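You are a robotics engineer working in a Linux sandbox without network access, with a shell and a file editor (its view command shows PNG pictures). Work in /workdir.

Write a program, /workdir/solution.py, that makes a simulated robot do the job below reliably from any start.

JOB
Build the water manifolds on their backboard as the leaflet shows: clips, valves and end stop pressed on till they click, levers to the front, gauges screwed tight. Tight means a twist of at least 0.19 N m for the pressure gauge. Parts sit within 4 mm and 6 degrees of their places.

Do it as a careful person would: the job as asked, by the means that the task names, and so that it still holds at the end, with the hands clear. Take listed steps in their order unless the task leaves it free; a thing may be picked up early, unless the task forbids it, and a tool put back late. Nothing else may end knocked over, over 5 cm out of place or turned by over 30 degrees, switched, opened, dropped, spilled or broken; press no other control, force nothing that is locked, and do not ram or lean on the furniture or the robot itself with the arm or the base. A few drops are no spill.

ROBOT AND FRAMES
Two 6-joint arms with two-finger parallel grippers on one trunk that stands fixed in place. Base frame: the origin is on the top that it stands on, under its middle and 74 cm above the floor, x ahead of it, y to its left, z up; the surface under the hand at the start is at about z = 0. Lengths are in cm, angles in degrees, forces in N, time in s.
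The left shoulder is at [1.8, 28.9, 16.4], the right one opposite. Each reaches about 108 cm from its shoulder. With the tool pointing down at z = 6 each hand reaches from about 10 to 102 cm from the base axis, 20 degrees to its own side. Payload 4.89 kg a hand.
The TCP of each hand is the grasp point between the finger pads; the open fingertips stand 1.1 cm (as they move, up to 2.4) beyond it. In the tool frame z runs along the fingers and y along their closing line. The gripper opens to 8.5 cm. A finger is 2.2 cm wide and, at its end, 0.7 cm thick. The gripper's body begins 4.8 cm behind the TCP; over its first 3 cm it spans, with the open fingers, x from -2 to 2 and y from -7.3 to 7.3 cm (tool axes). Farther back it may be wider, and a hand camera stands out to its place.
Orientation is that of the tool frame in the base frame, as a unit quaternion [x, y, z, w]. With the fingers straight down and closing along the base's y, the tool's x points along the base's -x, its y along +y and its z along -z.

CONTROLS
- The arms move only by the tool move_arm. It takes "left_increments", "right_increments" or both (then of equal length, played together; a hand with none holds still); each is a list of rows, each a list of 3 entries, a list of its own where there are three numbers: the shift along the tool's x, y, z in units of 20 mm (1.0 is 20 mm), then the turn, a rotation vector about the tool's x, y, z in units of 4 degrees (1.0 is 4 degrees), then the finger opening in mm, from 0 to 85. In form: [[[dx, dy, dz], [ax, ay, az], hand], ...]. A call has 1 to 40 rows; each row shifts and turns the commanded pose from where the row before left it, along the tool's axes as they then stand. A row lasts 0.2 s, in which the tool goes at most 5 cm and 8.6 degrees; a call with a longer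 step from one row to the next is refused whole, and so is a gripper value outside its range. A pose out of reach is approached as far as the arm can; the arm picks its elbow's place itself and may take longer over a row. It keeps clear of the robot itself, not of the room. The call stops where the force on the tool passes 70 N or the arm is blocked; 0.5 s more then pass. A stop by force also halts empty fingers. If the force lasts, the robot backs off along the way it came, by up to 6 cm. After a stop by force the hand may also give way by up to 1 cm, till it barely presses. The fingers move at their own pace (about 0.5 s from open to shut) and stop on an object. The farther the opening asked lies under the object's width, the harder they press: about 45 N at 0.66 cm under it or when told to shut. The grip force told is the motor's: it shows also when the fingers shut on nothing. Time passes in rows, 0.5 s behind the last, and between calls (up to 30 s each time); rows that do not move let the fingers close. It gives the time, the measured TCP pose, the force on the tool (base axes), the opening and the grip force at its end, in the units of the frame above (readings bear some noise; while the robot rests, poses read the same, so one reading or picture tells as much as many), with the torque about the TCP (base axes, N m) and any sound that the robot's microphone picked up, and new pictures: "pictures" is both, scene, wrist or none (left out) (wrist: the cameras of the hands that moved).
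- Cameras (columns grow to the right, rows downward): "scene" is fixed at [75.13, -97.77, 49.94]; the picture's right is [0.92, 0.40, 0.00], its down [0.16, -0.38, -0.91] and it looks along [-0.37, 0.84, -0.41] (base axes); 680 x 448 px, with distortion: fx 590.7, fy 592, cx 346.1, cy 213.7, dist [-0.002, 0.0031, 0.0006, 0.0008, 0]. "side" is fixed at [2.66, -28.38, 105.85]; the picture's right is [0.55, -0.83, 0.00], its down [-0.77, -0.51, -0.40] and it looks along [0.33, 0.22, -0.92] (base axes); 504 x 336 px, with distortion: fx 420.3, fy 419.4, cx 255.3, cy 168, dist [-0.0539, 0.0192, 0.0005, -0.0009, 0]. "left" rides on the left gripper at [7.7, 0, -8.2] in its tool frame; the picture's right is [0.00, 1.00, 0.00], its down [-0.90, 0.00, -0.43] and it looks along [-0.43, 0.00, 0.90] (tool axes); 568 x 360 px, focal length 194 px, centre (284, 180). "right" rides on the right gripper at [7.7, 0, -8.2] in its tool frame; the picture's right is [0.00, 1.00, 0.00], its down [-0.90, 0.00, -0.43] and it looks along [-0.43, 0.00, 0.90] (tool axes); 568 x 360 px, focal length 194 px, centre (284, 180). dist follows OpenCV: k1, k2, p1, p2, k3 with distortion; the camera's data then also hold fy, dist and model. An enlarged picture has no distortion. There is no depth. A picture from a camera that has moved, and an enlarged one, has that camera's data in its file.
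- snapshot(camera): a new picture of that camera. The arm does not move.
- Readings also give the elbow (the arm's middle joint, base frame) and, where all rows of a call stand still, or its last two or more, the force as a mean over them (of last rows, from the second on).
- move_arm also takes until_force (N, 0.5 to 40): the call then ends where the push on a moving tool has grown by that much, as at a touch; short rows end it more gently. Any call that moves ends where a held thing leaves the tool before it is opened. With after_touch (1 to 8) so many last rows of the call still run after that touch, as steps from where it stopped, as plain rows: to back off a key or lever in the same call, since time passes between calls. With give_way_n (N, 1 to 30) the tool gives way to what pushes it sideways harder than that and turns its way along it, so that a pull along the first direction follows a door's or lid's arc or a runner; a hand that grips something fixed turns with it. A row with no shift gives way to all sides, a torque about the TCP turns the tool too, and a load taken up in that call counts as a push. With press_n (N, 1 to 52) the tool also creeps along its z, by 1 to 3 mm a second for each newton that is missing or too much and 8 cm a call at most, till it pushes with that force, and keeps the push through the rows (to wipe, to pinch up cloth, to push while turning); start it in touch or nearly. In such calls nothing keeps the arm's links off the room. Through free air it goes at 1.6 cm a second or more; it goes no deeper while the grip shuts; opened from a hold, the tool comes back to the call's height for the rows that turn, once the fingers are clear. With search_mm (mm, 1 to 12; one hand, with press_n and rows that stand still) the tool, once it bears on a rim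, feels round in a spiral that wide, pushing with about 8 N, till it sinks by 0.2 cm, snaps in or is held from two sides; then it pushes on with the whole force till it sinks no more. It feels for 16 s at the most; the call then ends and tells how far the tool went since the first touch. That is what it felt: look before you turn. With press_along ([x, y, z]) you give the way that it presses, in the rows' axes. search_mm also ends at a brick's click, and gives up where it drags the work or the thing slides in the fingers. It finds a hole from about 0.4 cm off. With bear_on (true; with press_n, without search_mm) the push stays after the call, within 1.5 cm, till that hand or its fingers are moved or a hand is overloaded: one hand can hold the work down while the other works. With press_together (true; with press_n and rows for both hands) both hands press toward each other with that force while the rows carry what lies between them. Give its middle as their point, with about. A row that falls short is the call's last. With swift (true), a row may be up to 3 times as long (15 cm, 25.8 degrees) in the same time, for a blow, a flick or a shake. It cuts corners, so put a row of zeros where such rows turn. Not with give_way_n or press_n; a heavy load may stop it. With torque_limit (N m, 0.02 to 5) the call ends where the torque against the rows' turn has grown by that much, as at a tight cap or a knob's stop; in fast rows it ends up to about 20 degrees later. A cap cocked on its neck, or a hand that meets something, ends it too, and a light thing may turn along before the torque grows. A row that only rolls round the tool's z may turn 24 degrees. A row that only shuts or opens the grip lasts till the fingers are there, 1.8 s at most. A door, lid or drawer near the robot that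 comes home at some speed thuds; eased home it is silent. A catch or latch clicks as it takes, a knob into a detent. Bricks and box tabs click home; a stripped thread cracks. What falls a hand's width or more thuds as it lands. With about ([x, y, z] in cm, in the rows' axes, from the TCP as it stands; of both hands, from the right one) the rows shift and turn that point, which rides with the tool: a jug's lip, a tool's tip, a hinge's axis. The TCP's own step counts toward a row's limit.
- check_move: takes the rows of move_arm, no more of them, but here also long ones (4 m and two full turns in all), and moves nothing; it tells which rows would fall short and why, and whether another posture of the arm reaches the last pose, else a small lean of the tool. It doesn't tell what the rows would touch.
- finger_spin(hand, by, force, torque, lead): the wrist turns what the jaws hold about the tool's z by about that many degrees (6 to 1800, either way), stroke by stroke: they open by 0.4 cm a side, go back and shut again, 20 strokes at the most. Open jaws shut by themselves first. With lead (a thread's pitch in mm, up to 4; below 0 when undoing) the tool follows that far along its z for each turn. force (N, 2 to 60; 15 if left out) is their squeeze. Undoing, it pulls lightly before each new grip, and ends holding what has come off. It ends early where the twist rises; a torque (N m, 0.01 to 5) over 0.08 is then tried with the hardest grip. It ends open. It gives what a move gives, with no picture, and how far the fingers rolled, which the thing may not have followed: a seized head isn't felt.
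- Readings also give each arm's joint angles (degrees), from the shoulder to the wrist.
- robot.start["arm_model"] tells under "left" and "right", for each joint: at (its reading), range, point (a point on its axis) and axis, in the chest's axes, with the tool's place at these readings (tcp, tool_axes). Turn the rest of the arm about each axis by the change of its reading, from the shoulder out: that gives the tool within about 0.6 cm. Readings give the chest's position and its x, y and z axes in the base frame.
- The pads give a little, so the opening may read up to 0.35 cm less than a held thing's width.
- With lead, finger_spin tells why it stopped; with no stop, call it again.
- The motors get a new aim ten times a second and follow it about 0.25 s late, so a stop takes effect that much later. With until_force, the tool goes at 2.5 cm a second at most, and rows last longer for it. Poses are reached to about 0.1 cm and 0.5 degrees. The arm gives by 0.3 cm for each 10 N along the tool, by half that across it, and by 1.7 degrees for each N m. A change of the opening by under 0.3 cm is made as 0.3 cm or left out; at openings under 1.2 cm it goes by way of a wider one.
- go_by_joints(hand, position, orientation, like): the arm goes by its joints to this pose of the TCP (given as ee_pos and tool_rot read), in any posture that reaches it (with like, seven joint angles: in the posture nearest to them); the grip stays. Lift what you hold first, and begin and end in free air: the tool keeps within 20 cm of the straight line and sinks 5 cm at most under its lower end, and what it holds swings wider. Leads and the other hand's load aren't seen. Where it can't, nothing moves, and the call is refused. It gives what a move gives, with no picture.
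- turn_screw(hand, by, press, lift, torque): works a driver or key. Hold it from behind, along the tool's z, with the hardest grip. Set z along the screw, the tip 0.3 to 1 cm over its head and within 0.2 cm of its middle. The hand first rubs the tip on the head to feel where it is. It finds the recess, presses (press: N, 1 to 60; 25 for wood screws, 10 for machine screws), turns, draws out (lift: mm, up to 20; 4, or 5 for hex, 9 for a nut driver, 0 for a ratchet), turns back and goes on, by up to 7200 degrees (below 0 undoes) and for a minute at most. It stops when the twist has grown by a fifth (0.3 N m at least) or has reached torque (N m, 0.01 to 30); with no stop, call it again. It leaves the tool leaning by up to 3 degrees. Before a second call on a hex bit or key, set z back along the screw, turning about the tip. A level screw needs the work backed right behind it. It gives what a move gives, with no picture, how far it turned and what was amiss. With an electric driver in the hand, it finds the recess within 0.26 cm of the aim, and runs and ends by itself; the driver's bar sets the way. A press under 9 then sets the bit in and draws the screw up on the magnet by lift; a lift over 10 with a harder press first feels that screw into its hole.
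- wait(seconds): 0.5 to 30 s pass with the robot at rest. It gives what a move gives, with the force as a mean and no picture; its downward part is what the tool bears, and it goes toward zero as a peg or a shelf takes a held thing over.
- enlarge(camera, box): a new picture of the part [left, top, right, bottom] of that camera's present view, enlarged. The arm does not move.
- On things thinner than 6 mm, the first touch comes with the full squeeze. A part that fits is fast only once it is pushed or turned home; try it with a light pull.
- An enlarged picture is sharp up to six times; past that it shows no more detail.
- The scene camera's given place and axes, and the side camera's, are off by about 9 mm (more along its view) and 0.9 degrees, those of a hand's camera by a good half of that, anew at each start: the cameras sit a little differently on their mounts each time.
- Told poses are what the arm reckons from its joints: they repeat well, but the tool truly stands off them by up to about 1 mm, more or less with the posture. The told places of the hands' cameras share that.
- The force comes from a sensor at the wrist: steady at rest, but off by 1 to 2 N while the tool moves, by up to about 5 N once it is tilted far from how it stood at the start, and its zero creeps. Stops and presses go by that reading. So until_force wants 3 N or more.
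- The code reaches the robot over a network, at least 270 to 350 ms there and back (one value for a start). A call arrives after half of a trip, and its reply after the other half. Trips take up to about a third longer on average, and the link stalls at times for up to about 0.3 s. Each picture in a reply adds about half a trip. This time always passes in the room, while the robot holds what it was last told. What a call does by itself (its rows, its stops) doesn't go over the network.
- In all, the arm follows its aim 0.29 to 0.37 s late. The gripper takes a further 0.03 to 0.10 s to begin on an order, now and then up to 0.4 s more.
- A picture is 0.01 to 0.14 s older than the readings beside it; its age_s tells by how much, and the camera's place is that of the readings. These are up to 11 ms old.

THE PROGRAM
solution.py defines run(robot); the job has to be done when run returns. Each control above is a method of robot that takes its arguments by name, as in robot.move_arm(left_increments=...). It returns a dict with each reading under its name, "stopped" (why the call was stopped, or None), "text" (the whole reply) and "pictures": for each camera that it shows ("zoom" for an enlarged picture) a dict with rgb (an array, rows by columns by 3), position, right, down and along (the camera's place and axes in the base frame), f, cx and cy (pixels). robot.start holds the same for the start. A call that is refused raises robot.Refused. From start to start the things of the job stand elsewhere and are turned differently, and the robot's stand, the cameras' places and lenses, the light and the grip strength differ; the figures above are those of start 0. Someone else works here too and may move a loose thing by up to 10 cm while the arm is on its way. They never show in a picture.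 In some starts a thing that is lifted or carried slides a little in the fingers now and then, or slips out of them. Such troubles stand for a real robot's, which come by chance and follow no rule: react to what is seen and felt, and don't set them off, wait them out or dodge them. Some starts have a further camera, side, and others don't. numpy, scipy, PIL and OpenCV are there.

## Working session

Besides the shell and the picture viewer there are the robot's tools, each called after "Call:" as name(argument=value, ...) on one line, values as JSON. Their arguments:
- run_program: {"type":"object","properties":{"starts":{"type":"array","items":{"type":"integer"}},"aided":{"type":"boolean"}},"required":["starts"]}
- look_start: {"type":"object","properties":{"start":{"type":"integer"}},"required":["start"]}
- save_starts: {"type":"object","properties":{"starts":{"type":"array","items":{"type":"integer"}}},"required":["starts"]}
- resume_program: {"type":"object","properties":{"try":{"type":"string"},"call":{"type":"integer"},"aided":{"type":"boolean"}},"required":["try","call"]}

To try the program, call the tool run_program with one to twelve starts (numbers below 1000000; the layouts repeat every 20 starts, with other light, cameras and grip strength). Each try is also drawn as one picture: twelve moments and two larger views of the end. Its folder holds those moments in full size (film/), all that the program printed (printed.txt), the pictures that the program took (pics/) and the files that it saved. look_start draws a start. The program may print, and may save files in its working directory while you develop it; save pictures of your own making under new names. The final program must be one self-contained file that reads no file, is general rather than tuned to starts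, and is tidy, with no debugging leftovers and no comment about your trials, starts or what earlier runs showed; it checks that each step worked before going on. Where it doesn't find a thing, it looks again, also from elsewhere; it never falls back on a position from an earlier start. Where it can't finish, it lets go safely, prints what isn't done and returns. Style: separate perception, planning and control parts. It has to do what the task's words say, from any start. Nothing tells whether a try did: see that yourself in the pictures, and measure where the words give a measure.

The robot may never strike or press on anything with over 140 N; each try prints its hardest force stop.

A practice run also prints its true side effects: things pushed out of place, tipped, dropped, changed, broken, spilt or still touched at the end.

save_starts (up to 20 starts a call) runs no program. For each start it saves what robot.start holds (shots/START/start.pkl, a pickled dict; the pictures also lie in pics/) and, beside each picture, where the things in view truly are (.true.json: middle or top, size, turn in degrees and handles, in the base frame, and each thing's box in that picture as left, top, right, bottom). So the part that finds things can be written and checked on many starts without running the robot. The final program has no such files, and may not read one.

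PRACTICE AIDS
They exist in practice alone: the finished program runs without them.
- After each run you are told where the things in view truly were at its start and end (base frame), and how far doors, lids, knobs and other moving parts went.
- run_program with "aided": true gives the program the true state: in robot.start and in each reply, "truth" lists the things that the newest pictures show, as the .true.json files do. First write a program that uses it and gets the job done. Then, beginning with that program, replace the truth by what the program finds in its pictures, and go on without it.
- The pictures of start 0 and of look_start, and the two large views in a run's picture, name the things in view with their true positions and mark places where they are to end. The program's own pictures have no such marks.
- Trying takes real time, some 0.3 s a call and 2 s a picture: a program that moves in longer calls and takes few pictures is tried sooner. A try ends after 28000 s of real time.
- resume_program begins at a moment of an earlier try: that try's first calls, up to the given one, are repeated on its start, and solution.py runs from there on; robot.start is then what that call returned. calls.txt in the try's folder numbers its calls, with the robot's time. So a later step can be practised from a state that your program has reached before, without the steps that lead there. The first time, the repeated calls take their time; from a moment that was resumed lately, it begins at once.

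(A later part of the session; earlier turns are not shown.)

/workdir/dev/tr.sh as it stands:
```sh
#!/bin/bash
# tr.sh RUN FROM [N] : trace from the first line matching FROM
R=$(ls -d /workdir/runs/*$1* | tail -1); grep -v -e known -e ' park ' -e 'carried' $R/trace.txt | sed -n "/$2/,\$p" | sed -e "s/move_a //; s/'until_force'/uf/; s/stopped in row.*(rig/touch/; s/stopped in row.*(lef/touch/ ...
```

```bash
cd /workdir && cat dev/src/50_job.py
```

```text
# ======================================================================================
# Job
# ======================================================================================

ATTEMPTS = 8
TIGHT = 0.30                                 # N m asked of the wrist, for a margin over the 0.19 needed
THREAD_LEAD = 2.5                            # mm a turn
SURVEY = ((-34, 0), (0, -19), (33, -12), (35, 7))                # places round the board, in its frame
FARTHER = ((0, 0), (-26, -22), (-52, 0), (52, -4), (-36, 18), (38, 22), (22, -32), (-12, -34), (50, -24))


@dataclass(eq=False)
class Step:
    """One part of the leaflet: what goes where, and by which means it is made fast."""
    name: str
    kind: Kind
    means: str
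    place: np.ndarray                        # in the board's frame, or in that of the step it is built on
    on: "Step" = None
    delivered: bool = False                  # a part has been brought to the place
    fastened: bool = False                   # it has clicked, or taken the full push or twist
    thing: Thing = None                      # the part, once it is seen to sit home


def leaflet_steps():
    tubes = {colour: Step(kind.name, kind, "lay", shift(0, SADDLE_Y[colour], SADDLE_Z))
             for colour, kind in MANIFOLD.items()}
    clips = [Step(f"{side} clip", CLIP, "press", shift(x, 0, CLIP_Z))
             for side, x in (("left", -SADDLE_X), ("right", SADDLE_X))]
    outlets = {"red": (VALVE["red"], VALVE["red"], STOP), "blue": (VALVE["blue"],) * 3}
    fittings = [Step(f"{kind.name} on outlet {k + 1}", kind, "press", shift(STUB_X[k], 0, STUB_SEAT), tubes[colour])
                for colour in tubes for k, kind in enumerate(outlets[colour])]
    gauges = [Step(f"gauge on the {tube.name}", GAUGE, "screw", shift(PORT_X, 0, PORT_SEAT), tube)
              for tube in tubes.values()]
    return [*tubes.values(), *clips, *fittings, *gauges]


def deviation(thing, seat):
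    """How a thing is off its seat: sideways, in height, in tilt and in heading."""
    local = inverse(seat) @ thing.pose
    twist = 0.0 if thing.kind.round else abs(wrap(heading(local[:, 0])))
    return (np.hypot(*local[:2, 3]), local[2, 3], angle_between(local[:3, 2], Z),
            min(twist, 180 - twist) if thing.kind is CLIP else twist)


def lined_up(thing, seat):
    aside, _, tilt, twist = deviation(thing, seat)
    return aside < 0.35 and tilt < 6 and twist < 5.5


def sits_home(thing, seat):
    return lined_up(thing, seat) and abs(deviation(thing, seat)[1]) < 0.35


class Builder:
    def __init__(self, robot):
        self.link, self.bench = Link(robot), Bench()
        self.pilot = Pilot(self.link, self.bench)
        self.steps = leaflet_steps()
        self.trouble = []                    # places near which a lost thing should be
        self.rounds = 0                      # searches so far; each looks from other sides

    # ---- getting to know the bench

    def get_ready(self):
        arms = self.pilot.arms
        for arm in arms:
            arm.move([raised(arm.tool, max(42 - arm.tool[2, 3], 0))])
        self.find_board([arm for arm in arms if not arm.flipped])
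        for arm in [arm for arm in arms if arm.flipped]:
            stances = [downward((40, y * np.sign(arm.linkage.base[1]), 44), 180) for y in (30, 40, 50)]
            if not any(self.bench.wall_gap(tool[None, :3, 3])[0] > 20 and arm.unflip(tool) for tool in stances):
                arms.remove(arm)
        self.find_leaflet()
        for arm in sorted(arms, key=lambda arm: np.linalg.norm(arm.linkage.base - self.bench.board.centre)):
            self.calibrate(arm)
        for place in SURVEY:
            self.scan(self.on_board(*place), 56)

    def on_board(self, x, y, z=2.0):
        return apply(self.bench.board.pose, (x, y, z))

    def find_board(self, arms):
        """Till the board is seen, the wall behind it is unknown: the hands only turn and draw in."""
        starts = {arm: arm.tool for arm in arms}
        for inward, yaw, arm in itertools.product((0.1, 0.3), (0, 50, -50), arms):
            tool = shift(*((arm.linkage.base - starts[arm][:3, 3]) * (inward, inward, 0))) @ starts[arm] @ turn(Z, yaw)
            if self.pilot.travel(arm, tool, right_of_way=False):
                for glimpse in detect([arm.view()], BOARD, [])[:2]:
                    close = [arm.view(glimpse.centre, 64)]
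                    board = max([fit(close, glimpse, []), *detect(close, BOARD, [])], key=lambda thing: thing.score)
                    if board.score > SURE + 0.05:
                        self.bench.board = board
                        return
        raise Setback("the backboard wasn't found")

    def find_leaflet(self):
        """The leaflet stands behind the board; till it is seen, the whole space there is taken for it."""
        board = self.bench.board

        def behind(places, _):
            x, y, _ = apply(inverse(board.pose), places).T
            return (np.abs(x) < 25) & (y > 10) & (y < WALL_Y - 4)

        self.bench.leaflet = Thing(LEAFLET, board.pose @ shift(y=19))
        for side in (0, 30, -30):
            views, _ = self.pilot.look(self.on_board(0, 13, 14), 66, yaw=heading(-board.pose[:, 1]) + side)
            for leaflet in detect(views, LEAFLET, [], wanted=behind):
                if leaflet.score > SURE and angle_between(leaflet.pose[:3, 1], board.pose[:3, 1]) < 35:
                    self.bench.leaflet = leaflet
                    return

    def calibrate(self, arm):
        """Finds how a hand's camera sits, and ties the arm's reckoning to the board."""
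        bench, views = self.bench, []
        inward = heading(arm.linkage.base - bench.board.centre)
        for x, height, side in ((0, 34, 0), (-12, 21, 75), (12, 30, 110), (12, 21, -75), (-12, 30, -110), (0, 23, 0)):
            for slack in (1.0, 0.7, 0.4):
                if self.pilot.travel(arm, viewpoint(arm, self.on_board(x, -1, 3), height, inward + side * slack)):
                    views.append(arm.view(self.on_board(x / 2, 0, 3), 1.45 * height))
                    break
        mount, board = calibrate(views, bench.board, [bench.leaflet], arm.mount) if views else (None, None)
        if len(views) < 3 or board.score < SURE:
            raise Setback(f"the {arm.side} camera couldn't be calibrated")
        arm.mount = mount
        if bench.footing:
            arm.offset = bench.board.pose[:3, 3] - board.pose[:3, 3]
        else:
            bench.board = board
            bench.footing.append(board.centre[:2])

    def scan(self, target, span, first=None, yaw=None, sought=None):
        """Looks at a place and notes the loose things there."""
        views, arm = self.pilot.look(target, span, first, yaw)
        self.bench.update(views, sought)
        return views, arm

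    def search(self, kind):
        """Looks for a missing thing: where it was lost, then all over the bench, from new sides each time."""
        self.rounds += 1
        lacking, close = self.bench.lacking(kind), 28 + 2 * bounds(kind.shape)[1]
        near = [thing.centre for thing in self.bench.loose if thing.kind in VALVE.values()][:1]
        block = [self.bench.block.centre] if self.bench.block else near
        places = [(place, span, side) for span, side in ((close, 0), (close + 20, 1), (close, 2))
                  for place in self.trouble[::-1]]
        places += [(place, close, 0) for place in block if kind is STOP or kind in VALVE.values()]
        places += [(self.on_board(*place), max(close, 52), 0) for place in SURVEY + FARTHER]
        for place, span, side in places:
            try:
                self.scan(place, span, yaw=180 + 75 * ((self.rounds + side) % 3 - 1), sought=kind)
            except Setback:
                continue
            if self.bench.lacking(kind) < lacking:
                return

    def inspect(self, thing, first):
        """A close look at a loose thing; gives it as now measured, with the views and the arm."""
        views, arm = self.scan(thing.centre, 24 + 1.3 * thing.radius, first, self.across(thing), thing.kind)
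        self.trouble = [thing.centre]
        found = [other for other in self.bench.loose if other.kind is thing.kind and other is not thing
                 and np.linalg.norm(other.centre - thing.centre) < 3]
        if thing in self.bench.loose:
            self.bench.loose.remove(thing)
        if not found:
            raise Setback(f"the {thing.kind.name} isn't where it was")
        return min(found, key=lambda other: np.linalg.norm(other.centre - thing.centre)), views, arm

    def across(self, thing):
        """For a long thing, the heading of a hand whose picture it crosses from left to right."""
        if thing.kind not in MANIFOLD.values():
            return None
        return heading(thing.pose[:, 0]) + (90 if thing.pose[1, 0] > 0 else -90)

    # ---- handling

    def pick(self, thing, grasp, views):
        """Takes a thing, after a last look from right above it."""
        arm, bench = grasp.limb, self.bench
        if not self.pilot.travel(arm, backed(grasp.tool, HOVER)):
            raise Setback(f"there is no way to the {thing.kind.name}")
        view, others = arm.view(thing.centre, 10 + 2 * thing.radius), bench.things(thing)
        if agreement([view], thing, others)[1] > 0.3:
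            latest = fit([*views, view], thing, others, reaches=(0.3, 0.15, 0.12))
            if agreement([view], latest, others)[0] < DOUBTFUL:
                raise Setback(f"the {thing.kind.name} has moved")
            grasp.tool = shift(*(latest.centre - thing.centre)) @ grasp.tool
            if not thing.kind.round:
                grasp.tool = twisted(pose(latest.centre), (0, 0, 0, *rotation_vector(
                    latest.pose[:3, :3] @ thing.pose[:3, :3].T))) @ grasp.tool
            thing.pose = latest.pose
        arm.set_opening(grasp.opening)
        arm.feel(grasp.tool, 7, 0.4)
        if distance(arm.tool, grasp.tool) > 0.35:
            raise Setback(f"the fingers met something on the way to the {thing.kind.name}")
        load = grasp.load(thing)
        missed = (inverse(arm.tool) @ grasp.tool)[:3, 3] * (1, 0, 1)
        arm.set_opening(SHUT)
        if abs(arm.opening - grasp.width + 0.05) > 0.4:
            arm.set_opening(grasp.opening)
            raise Setback(f"the fingers didn't shut on the {thing.kind.name}")
        bench.loose.remove(thing)
        arm.load = Thing(thing.kind, shift(*missed) @ load.pose)
        return self.held_pose(arm)

    def held_pose(self, arm, slides=(0.0,)):
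        """The held thing as the hand's camera sees it, posed in the tool frame; it may have slid so far down."""
        tool, kind = arm.tool, arm.load.kind
        view = arm.view(apply(tool, (0, 0, 2.5)), 15 + 0.6 * arm.load.radius)
        sights = [fit([view], Thing(kind, raised(tool @ arm.load.pose, -slide)), [], IN_HAND,
                      (0.5, 0.3, 0.15, 0.1, 0.08), tool[:3, :3]) for slide in slides]
        best = max(sights, key=lambda sight: sight.score + 0.04 * (sight is sights[0]))
        return Thing(kind, inverse(tool) @ best.pose, best.score)

    def carry(self, arm, goal, first_sight):
        """Brings the held thing over its goal and gives the tool pose that sets it there."""
        width = arm.opening
        arrived = self.pilot.travel(arm, raised(goal @ inverse(arm.load.pose), HOVER / 2))
        if arm.opening < width - 0.5:
            raise Setback(f"the {arm.load.kind.name} slipped out of the fingers")
        if not arrived:
            raise Setback(f"there is no way for the {arm.load.kind.name}")
        sight = self.held_pose(arm, (0.0, 0.5, 1.0, 1.6))
        slide = sight.pose @ inverse(first_sight.pose)
        points = apply(first_sight.pose, corners(sight.kind.shape))
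        if np.linalg.norm(apply(slide, points) - points, axis=1).max() > 0.2 and sight.score > DOUBTFUL:
            arm.load.pose = slide @ arm.load.pose
        return goal @ inverse(arm.load.pose)

    def let_go(self, arm):
        """Opens the fingers a little and draws the hand straight back."""
        arm.ease_off()
        if arm.asked == SHUT and arm.opening > 0.5:
            arm.set_opening(arm.opening + 1.0)
        arm.load = None
        arm.withdraw(HOVER)

    def put_down(self, arm, tool):
        arm.move([raised(tool, 1.5)], 1.5)
        arm.feel(raised(tool, -1.0), 4, 0.15)
        self.bench.loose.append(Thing(arm.load.kind, arm.tool @ arm.load.pose))
        self.let_go(arm)

    def clear(self, thing, arm, views):
        """Stands a thing up on a bare spot, or moves it there; tells whether there was a way."""
        plan = self.pilot.feasible(lambda arms, room: clearing_plans(arms, thing, self.bench, room), thing, arm)
        if plan is not None:
            grasp, goal = plan
            first_sight = self.pick(thing, grasp, views)
            self.put_down(grasp.limb, self.carry(grasp.limb, goal, first_sight))
        return plan is not None

    def clear_one_of(self, things):
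        for thing in things:
            if thing in self.bench.loose:
                thing, views, arm = self.inspect(thing, None)
                if self.clear(thing, arm, views):
                    return True
        return False

    # ---- making fast

    def lay(self, arm, tool):
        arm.feel(raised(tool, -0.5), 8, 0.25)
        if arm.above(tool) > 0.35:
            arm.press(12, search_mm=4)
        return True

    def press(self, arm, tool):
        clicks, mouth = self.link.clicks, 1.2 if arm.load.kind is CLIP else 1.9
        arm.feel(raised(tool, -0.2), 6, 0.15)
        if arm.above(tool) > mouth + 0.4:
            raise Setback("something is in the way")
        if arm.above(tool) > mouth - 0.25:
            arm.press(20, search_mm=4)
        for force in (22, 36, 50):
            if arm.above(tool) < (0.15 if self.link.clicks > clicks else -0.8):
                break
            arm.press(force)
        return self.link.clicks > clicks

    def screw(self, arm, tool):
        arm.feel(tool, 4, 0.15)
        return arm.screw(TIGHT, THREAD_LEAD)

    def reach_over(self, thing, tools, opening):
        """Brings a hand over the easiest of these poses round a mounted thing; gives the arm and the pose."""
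        room = Room(self.bench, thing)
        options = [(arm.effort(tool, room), arm, tool) for arm in self.pilot.arms for tool in tools
                   if room.gap(raised(tool, -1.0), arm.boxes(opening)) > SNUG]
        for effort, arm, tool in sorted(options, key=lambda option: option[0] + 0.01 * distance(option[1].tool, option[2])):
            if np.isfinite(effort) and self.pilot.travel(arm, raised(tool, HOVER / 2)):
                arm.set_opening(opening)
                return arm, tool
        raise Setback(f"no hand gets over the {thing.kind.name}")

    def push_home(self, thing):
        """Presses on a part's top with the shut fingertips, as hard as a push fit can need."""
        top = apply(thing.pose, (0, 0, corners(thing.kind.shape)[:, 2].max() + tip_reach(SHUT)))
        yaws = heading(self.bench.board.pose[:, 0]) + np.arange(0, 360, 90)
        arm, tool = self.reach_over(thing, [downward(top, yaw) for yaw in yaws], SHUT)
        arm.feel(raised(tool, -1.0), 6, 0.2)
        for force in (30, 51):
            arm.press(force)
        self.let_go(arm)
        return True

    def tighten(self, thing):
        tools, (width, *_), _ = zip(*grips_from_above(thing))
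        arm, tool = self.reach_over(thing, tools, width + 1.2)
        tight = not arm.feel(tool, 7, 0.4) and arm.screw(TIGHT, THREAD_LEAD)
        self.let_go(arm)
        return tight

    # ---- the steps

    def seat(self, step):
        return (self.bench.board.pose if step.on is None else step.on.thing.pose) @ step.place

    def sight_at_seat(self, step):
        """The part of a step as it now sits on or near its seat; None if it isn't there."""
        seat = self.seat(step)
        ideal = Thing(step.kind, seat)
        nearest = min(self.pilot.arms, key=lambda arm: distance(arm.tool, seat))
        views, _ = self.pilot.look(ideal.centre, 20 + 1.5 * ideal.radius, nearest, heading(-self.bench.board.pose[:, 1]))
        self.bench.loose = [thing for thing in self.bench.loose if not overlap(thing, ideal) or thing.kind is not step.kind]
        others = self.bench.things(step.thing)
        sights = [fit(views, Thing(step.kind, raised(seat, z)), others, UPRIGHT, (0.5, 0.3, 0.2, 0.12))
                  for z in (0.0, 0.9, 1.8)]
        best = measure(views, max(sights, key=lambda thing: thing.score), others)
        return best if best.score > DOUBTFUL else None

    def deliver(self, step):
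        """Fetches a step's part and fits it; or, where something stands in the way of that, removes the hindrance."""
        bench, seat = self.bench, self.seat(step)
        if bench.lacking(step.kind) > 0:
            self.search(step.kind)
        thing = min((thing for thing in bench.loose if thing.kind is step.kind), default=None,
                    key=lambda thing: np.linalg.norm(thing.centre - seat[:3, 3]) + 100 * (thing.lean > 25))
        if thing is None:
            raise Setback(f"no {step.kind.name} was found")
        squatters = [other for other in bench.loose if other is not thing
                     and any(overlap(Thing(step.kind, raised(seat, z)), other) for z in (0, 2, 4))]
        if self.clear_one_of(squatters):
            return
        rough = self.pilot.feasible(lambda arms, room: mounting_plans(arms, thing, seat, room), thing)
        thing, views, arm = self.inspect(thing, rough[0].limb if rough else None)
        plan = self.pilot.feasible(lambda arms, room: mounting_plans(arms, thing, seat, room), thing, arm)
        if plan is None:
            if not self.clear(thing, arm, views) and not self.clear_one_of(neighbours(bench, thing, seat)):
                raise Setback(f"the {thing.kind.name} can't be taken as it lies")
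            return
        grasp, goal = plan
        first_sight = self.pick(thing, grasp, views)
        tool = self.carry(grasp.limb, goal, first_sight)
        self.trouble.append(seat[:3, 3])
        step.delivered, step.fastened = True, False
        step.fastened = getattr(self, step.means)(grasp.limb, tool)
        self.let_go(grasp.limb)

    def confirm(self, step):
        """Checks by eye that a part sits home, and makes it fast if it only stands in its place."""
        seat = self.seat(step)
        for last in (False, False, True):
            thing = self.sight_at_seat(step)
            if thing is None:
                step.delivered = False
                raise Setback("it isn't on its seat")
            if sits_home(thing, seat) and step.fastened:
                if step.means == "lay":
                    seat = seat @ shift(x=np.clip((inverse(seat) @ thing.pose)[0, 3], -0.25, 0.25))
                step.thing = Thing(step.kind, seat)
                self.bench.mounted.append(step.thing)
                return
            self.bench.loose.append(thing)
            if last or step.means == "lay" or not lined_up(thing, seat):
                step.delivered = False
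                aside, height, tilt, twist = deviation(thing, seat)
                raise Setback(f"it sits {aside:.1f} cm aside, {height:.1f} cm high and {max(tilt, twist):.0f} degrees off")
            step.fastened = self.push_home(thing) if step.means == "press" else self.tighten(thing)

    def set_aside(self, arm):
        """Puts what a hand holds down on a bare spot."""
        held, room = Thing(arm.load.kind, arm.tool @ arm.load.pose), Room(self.bench)
        grasp = Grasp(arm, arm.tool, arm.opening, arm.opening + 1.0, 0.0)
        for goal in setting_down(grasp, arm.load, held.pose[:3, :3], free_spots(self.bench, held, room), room):
            tool = goal @ inverse(arm.load.pose)
            if self.pilot.travel(arm, raised(tool, HOVER / 2)):
                return self.put_down(arm, tool)
        self.put_down(arm, raised(arm.tool, -apply(held.pose, corners(held.kind.shape))[:, 2].min()))

    def recover(self, step):
        """Leaves both hands empty and clear of everything."""
        for arm in self.pilot.arms:
            if arm.load is not None and arm.opening < 0.5:
                self.trouble.append(arm.tool[:3, 3] * (1, 1, 0) + 3 * Z)
                if arm.load.kind is step.kind and distance(arm.tool @ arm.load.pose, self.seat(step)) < 10:
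                    step.delivered, step.fastened = True, step.means == "lay"
            elif arm.load is not None:
                arm.move([raised(arm.tool, HOVER / 2)], 1.0)
                self.set_aside(arm)
                step.delivered = False
            if arm.tool[2, 3] < 22 or arm.load is not None:
                self.let_go(arm)

    def complete(self, step):
        """Works at a step till it is seen to be done; tells whether it is."""
        upset = False
        for _ in range(ATTEMPTS):
            try:
                if upset:
                    self.recover(step)
                if not step.delivered:
                    self.deliver(step)
                if step.delivered:
                    self.confirm(step)
                    return True
                upset = False
            except Setback as setback:
                print(f"{step.name}: {setback}")
                upset = True
        self.recover(step)
        return False

    def review(self):
        """Looks over the finished board, and opens the steps again whose parts no longer seem to sit home."""
        board = self.bench.board
        views, _ = self.pilot.look(self.on_board(0, 0, 9), 42, yaw=heading(-board.pose[:, 1]))
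        for step in self.steps:
            sight = fit(views, step.thing, self.bench.things(step.thing), UPRIGHT, (0.4, 0.25, 0.15))
            if step.means != "lay" and (sight.score < SURE or not sits_home(sight, step.thing.pose)):
                self.bench.mounted.remove(step.thing)
                step.thing = None

    def build(self):
        self.get_ready()
        if all(self.complete(step) for step in self.steps):
            self.review()
            for step in self.steps:
                if step.thing is None:
                    self.complete(step)


def run(robot):
    builder = Builder(robot)
    try:
        builder.build()
    except (Setback, robot.Refused) as reason:
        print(f"stopped: {reason}")
    undone = [step.name for step in builder.steps if step.thing is None]
    print("not done: " + ", ".join(undone) if undone else "all steps done and checked")
```

```bash
cd /workdir && ls runs | tail -12; cat dev/t4.py | head -40; for s in 1 4; do echo start $s; cat runs/023_start$s/trace.txt | cut -c1-160 | head -20; done; ls shots
```

```text
022_start14
022_start17
022_start19
022_start22
022_start31
023_start1
023_start12
023_start22
023_start37
023_start4
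023_start5
024_start12
from rp import *
L=load('023_start22'); ims=[pic(view(L,i),[],'22:%d'%i) for i in (41,44)]
L=load('023_start12'); ims+=[pic(view(L,i),[],'12:%d'%i) for i in (-2,-1)]
L=load('023_start37'); ims+=[pic(view(L,i),[],'37:%d'%i) for i in (-2,-1)]
mont(ims,2,'/workdir/dev/m.png')
start 1
[5 6s]    park left [43.  9. 42.] ok
[9 10s]    park right [ 56. -46.  42.] ok
[13 14s]    park left [43.  9. 42.] ok
[17 19s]    park right [ 56. -46.  42.] ok
[21 25s]    park left [43.  9. 42.] ok
[25 32s]    park right [ 56. -46.  42.] ok
[29 36s]    park left [35. 17. 42.] ok
[34 41s]    park right [ 45. -45.  42.] ok
[38 45s]    park left [35. 17. 42.] ok
[42 50s]    park right [ 45. -45.  42.] ok
[47 57s]    park left [35. 17. 42.] ok
[51 63s]    park right [ 45. -45.  42.] ok
[54 63s] PRINT stopped: the backboard wasn't found
[54 63s] PRINT not done: hot manifold, cold manifold, left clip, right clip, red valve on outlet 1, red valve on outlet 2, end stop on outlet 3, blue valve on o
start 4
[5 6s]    park left [42. 15. 42.] ok
[11 11s]    park right [ 46. -27.  42.] ok
[16 16s]    park left [42. 15. 42.] ok
[22 23s]    park right [ 46. -27.  42.] ok
[27 30s]    park left [42. 15. 42.] ok
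[31 36s]    park right [ 46. -27.  42.] ok
[37 42s]    park left [34. 21. 42.] ok
[42 48s]    park right [ 37. -30.  42.] ok
[46 52s]    park left [34. 21. 42.] ok
[50 57s]    park right [ 37. -30.  42.] ok
[55 64s]    park left [34. 21. 42.] ok
[59 70s]    park right [ 37. -30.  42.] ok
[62 70s] PRINT stopped: the backboard wasn't found
[62 70s] PRINT not done: hot manifold, cold manifold, left clip, right clip, red valve on outlet 1, red valve on outlet 2, end stop on outlet 3, blue valve on o
0
1
10
11
12
13
14
15
16
17
18
19
2
3
4
5
6
7
8
9
```

```bash
cd /workdir && cat solution.py | tail -60; cat runs/024_start12/printed.txt | cut -c1-220 | head -40; W=200 dev/tr.sh 023_start5 "attempt gauge on the hot" 24
```

```text
def run(robot):
    def go(tag, rows, **o):
        r = robot.move_arm(right_increments=rows, **o)
        print(tag, r['right_ee_pos'], r['right_contact_force'], r['right_moment'][2], r['right_joint angles'][6], r['right_gripper_width'], str(r['stopped'])[:150], r.get('heard') or '')
    still = [[[0,0,0],[0,0,0],0]]
    go('rest', still*3)
    go('search', still*8, press_n=10, search_mm=3)
    go('pull', [[[0,0,-.06],[0,0,0],0]]*7, until_force=14)
    go('rest', still*3)
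    go('down', [[[0,0,.06],[0,0,0],0]]*12, until_force=4)
    go('search', still*8, press_n=10, search_mm=3)
    go('turn', [[[0,0,0],[0,0,3],0]]*10, press_n=5)
    go('rest', still*3)
    go('pull', [[[0,0,-.06],[0,0,0],0]]*7, until_force=14)
    go('rest', still*3)
rest [43.82, -3.26, 12.57] [-0.2, -0.4, 0.6] -0.01 -5.1 4.33 None 
search [43.85, -3.15, 12.04] [-0.8, 0.2, 1.4] -0.03 -5.0 4.33 stopped in row 8 (right hand): it sank and bears again, or is held from two sides; the commanded pose is now the measured one 
pull [43.91, -3.14, 12.86] [-0.2, -0.8, -1.2] -0.02 -5.0 4.33 None 
rest [43.9, -3.14, 12.85] [-0.2, -0.6, -1.1] -0.03 -5.0 4.33 None 
down [43.86, -3.16, 12.07] [-1.2, -0.4, 0.7] 0.0 -5.0 4.33 stopped in row 9 (right hand): the force on the tool changed by as much as was asked; the commanded pose now lies on the row's line, as far along as t 
search [43.68, -3.11, 12.07] [0.9, -1.2, 0.2] -0.04 -4.2 4.33 stopped in row 8 (right hand): it sank and bears again, or is held from two sides; the commanded pose is now the measured one 
turn [43.71, -3.17, 11.96] [0.3, -2.9, 4.9] 0.03 115.8 4.33 None 
rest [43.71, -3.17, 11.96] [0.5, -3.1, 5.2] 0.02 115.9 4.33 None 
pull [43.69, -3.16, 11.96] [-0.2, -1.0, 0.1] 0.0 116.0 4.33 stopped in row 7 (right hand): the force on the tool changed by as much as was asked; the commanded pose now lies on the row's line, as far along as t 
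rest [43.7, -3.16, 11.96] [2.4, -1.9, -2.7] -0.01 116.0 4.33 None 
[505 869s] == attempt gauge on the hot manifold
[517 889s] scan right v95 [ 71. -29. 2.] 28 loose 2
[517 889s] inspect gauge c=[ 71.08 -28.72 2.13] yaw=17.6 lean=0.0 s=0.90 [('pressu', [71.0, -28.7, 2.1], -54.0, 0)]
[524 901s] r {uf: 7} p [71.12, -28.7, 4.85] F [-0.4, -0.1, -0.1] Mz 0.0 w 5.84 
[526 904s] held v97 d [ 0.13 -0. -0.19] rot [-0.2 3.5 -0.7] s 0.72 nominal [ 71.08 -28.7 2.13] 17.1 [('pressu', [71.0, -28.7, 2.1], -54.0, 0)]
[526 904s] picked v97 right w 4.28/4.40 open 5.8 cost 0.0 hdg -177 tilt 0 [('pressu', [71.0, -28.7, 2.1], -54.0, 0)]
[531 913s] held v98 d [ 0.12 0. -0.18] rot [-0.1 3.5 1.6] s 0.48 nominal [ 47.49 -13.91 13.12] 45.0 [('pressu', [47.5, -13.9, 13.1], -27.0, 0)]
[532 920s] r {uf: 4} p [47.52, -13.9, 12.07] F [-0.9, -0.9, 0.2] Mz 0.01 w 4.28 touch 
[533 985s] finger r {'by': 900, 'force': 25, 'torque': 0.3, 'lead': 2.5} p [47.36, -13.93, 11.79] F [0.0, -0.2, -0.6] Mz 0.0 w 6.36 [('fingers rolled', 900.0)]
[534 1038s] finger r {'by': 900, 'force': 25, 'torque': 0.3, 'lead': 2.5} p [47.37, -13.84, 11.58] F [-0.7, 0.1, -0.5] Mz 0.0 w 6.36 the twist at the wrist rose to the torque asked for [('fingers roll
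[536 1042s] TWIST 0.35
[547 1054s] seat v100 [0.08 0.14 0. 0. ] 0.9 [('pressu', [47.3, -13.8, 8.6], -24.0, 0)] ideal [ 47.44 -13.87 8.62]
[547 1054s] == attempt gauge on the cold manifold
[555 1064s] scan right v102 [ 51. -44. 2.] 28 loose 1
[555 1064s] inspect gauge c=[ 50.78 -43.44 2.13] yaw=-13.4 lean=0.0 s=0.85 [('pressu', [50.8, -43.4, 2.1], -39.0, 0)]
[562 1076s] r {uf: 7} p [50.78, -43.42, 4.82] F [-0.4, 0.0, 0.1] Mz 0.0 w 5.84 
[564 1079s] held v104 d [ 0.11 0. -0.19] rot [-0.1 3.3 1.5] s 0.61 nominal [ 50.79 -43.42 2.13] -12.4 [('pressu', [50.8, -43.4, 2.1], -39.0, 0)]
[564 1079s] picked v104 right w 4.32/4.40 open 5.8 cost 0.1 hdg 167 tilt 0 [('pressu', [50.8, -43.4, 2.1], -39.0, 0)]
[569 1086s] held v105 d [ 0.04 -0. -0.12] rot [-0.1 -0.7 0.3] s 0.76 nominal [ 41.5 -19.93 13.13] 14.9 [('pressu', [41.4, -19.9, 13.1], -12.0, 0)]
[570 1093s] r {uf: 4} p [41.55, -19.85, 12.0] F [-1.2, -1.2, 0.9] Mz -0.03 w 4.28 touch 
[571 1163s] finger r {'by': 900, 'force': 25, 'torque': 0.3, 'lead': 2.5} p [41.57, -19.81, 11.71] F [-0.5, -0.5, 0.2] Mz -0.02 w 6.36 [('fingers rolled', 900.0)]
[572 1214s] finger r {'by': 900, 'force': 25, 'torque': 0.3, 'lead': 2.5} p [41.49, -19.85, 11.53] F [-0.6, -0.3, 0.3] Mz 0.01 w 6.36 the twist at the wrist rose to the torque asked for [('fingers rol
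[574 1218s] TWIST 0.32
[585 1231s] seat v107 [0.07 0.15 0. 0. ] 0.87 [('pressu', [41.4, -19.8, 8.6], -6.0, 0)] ideal [ 41.44 -19.9 8.62]
```

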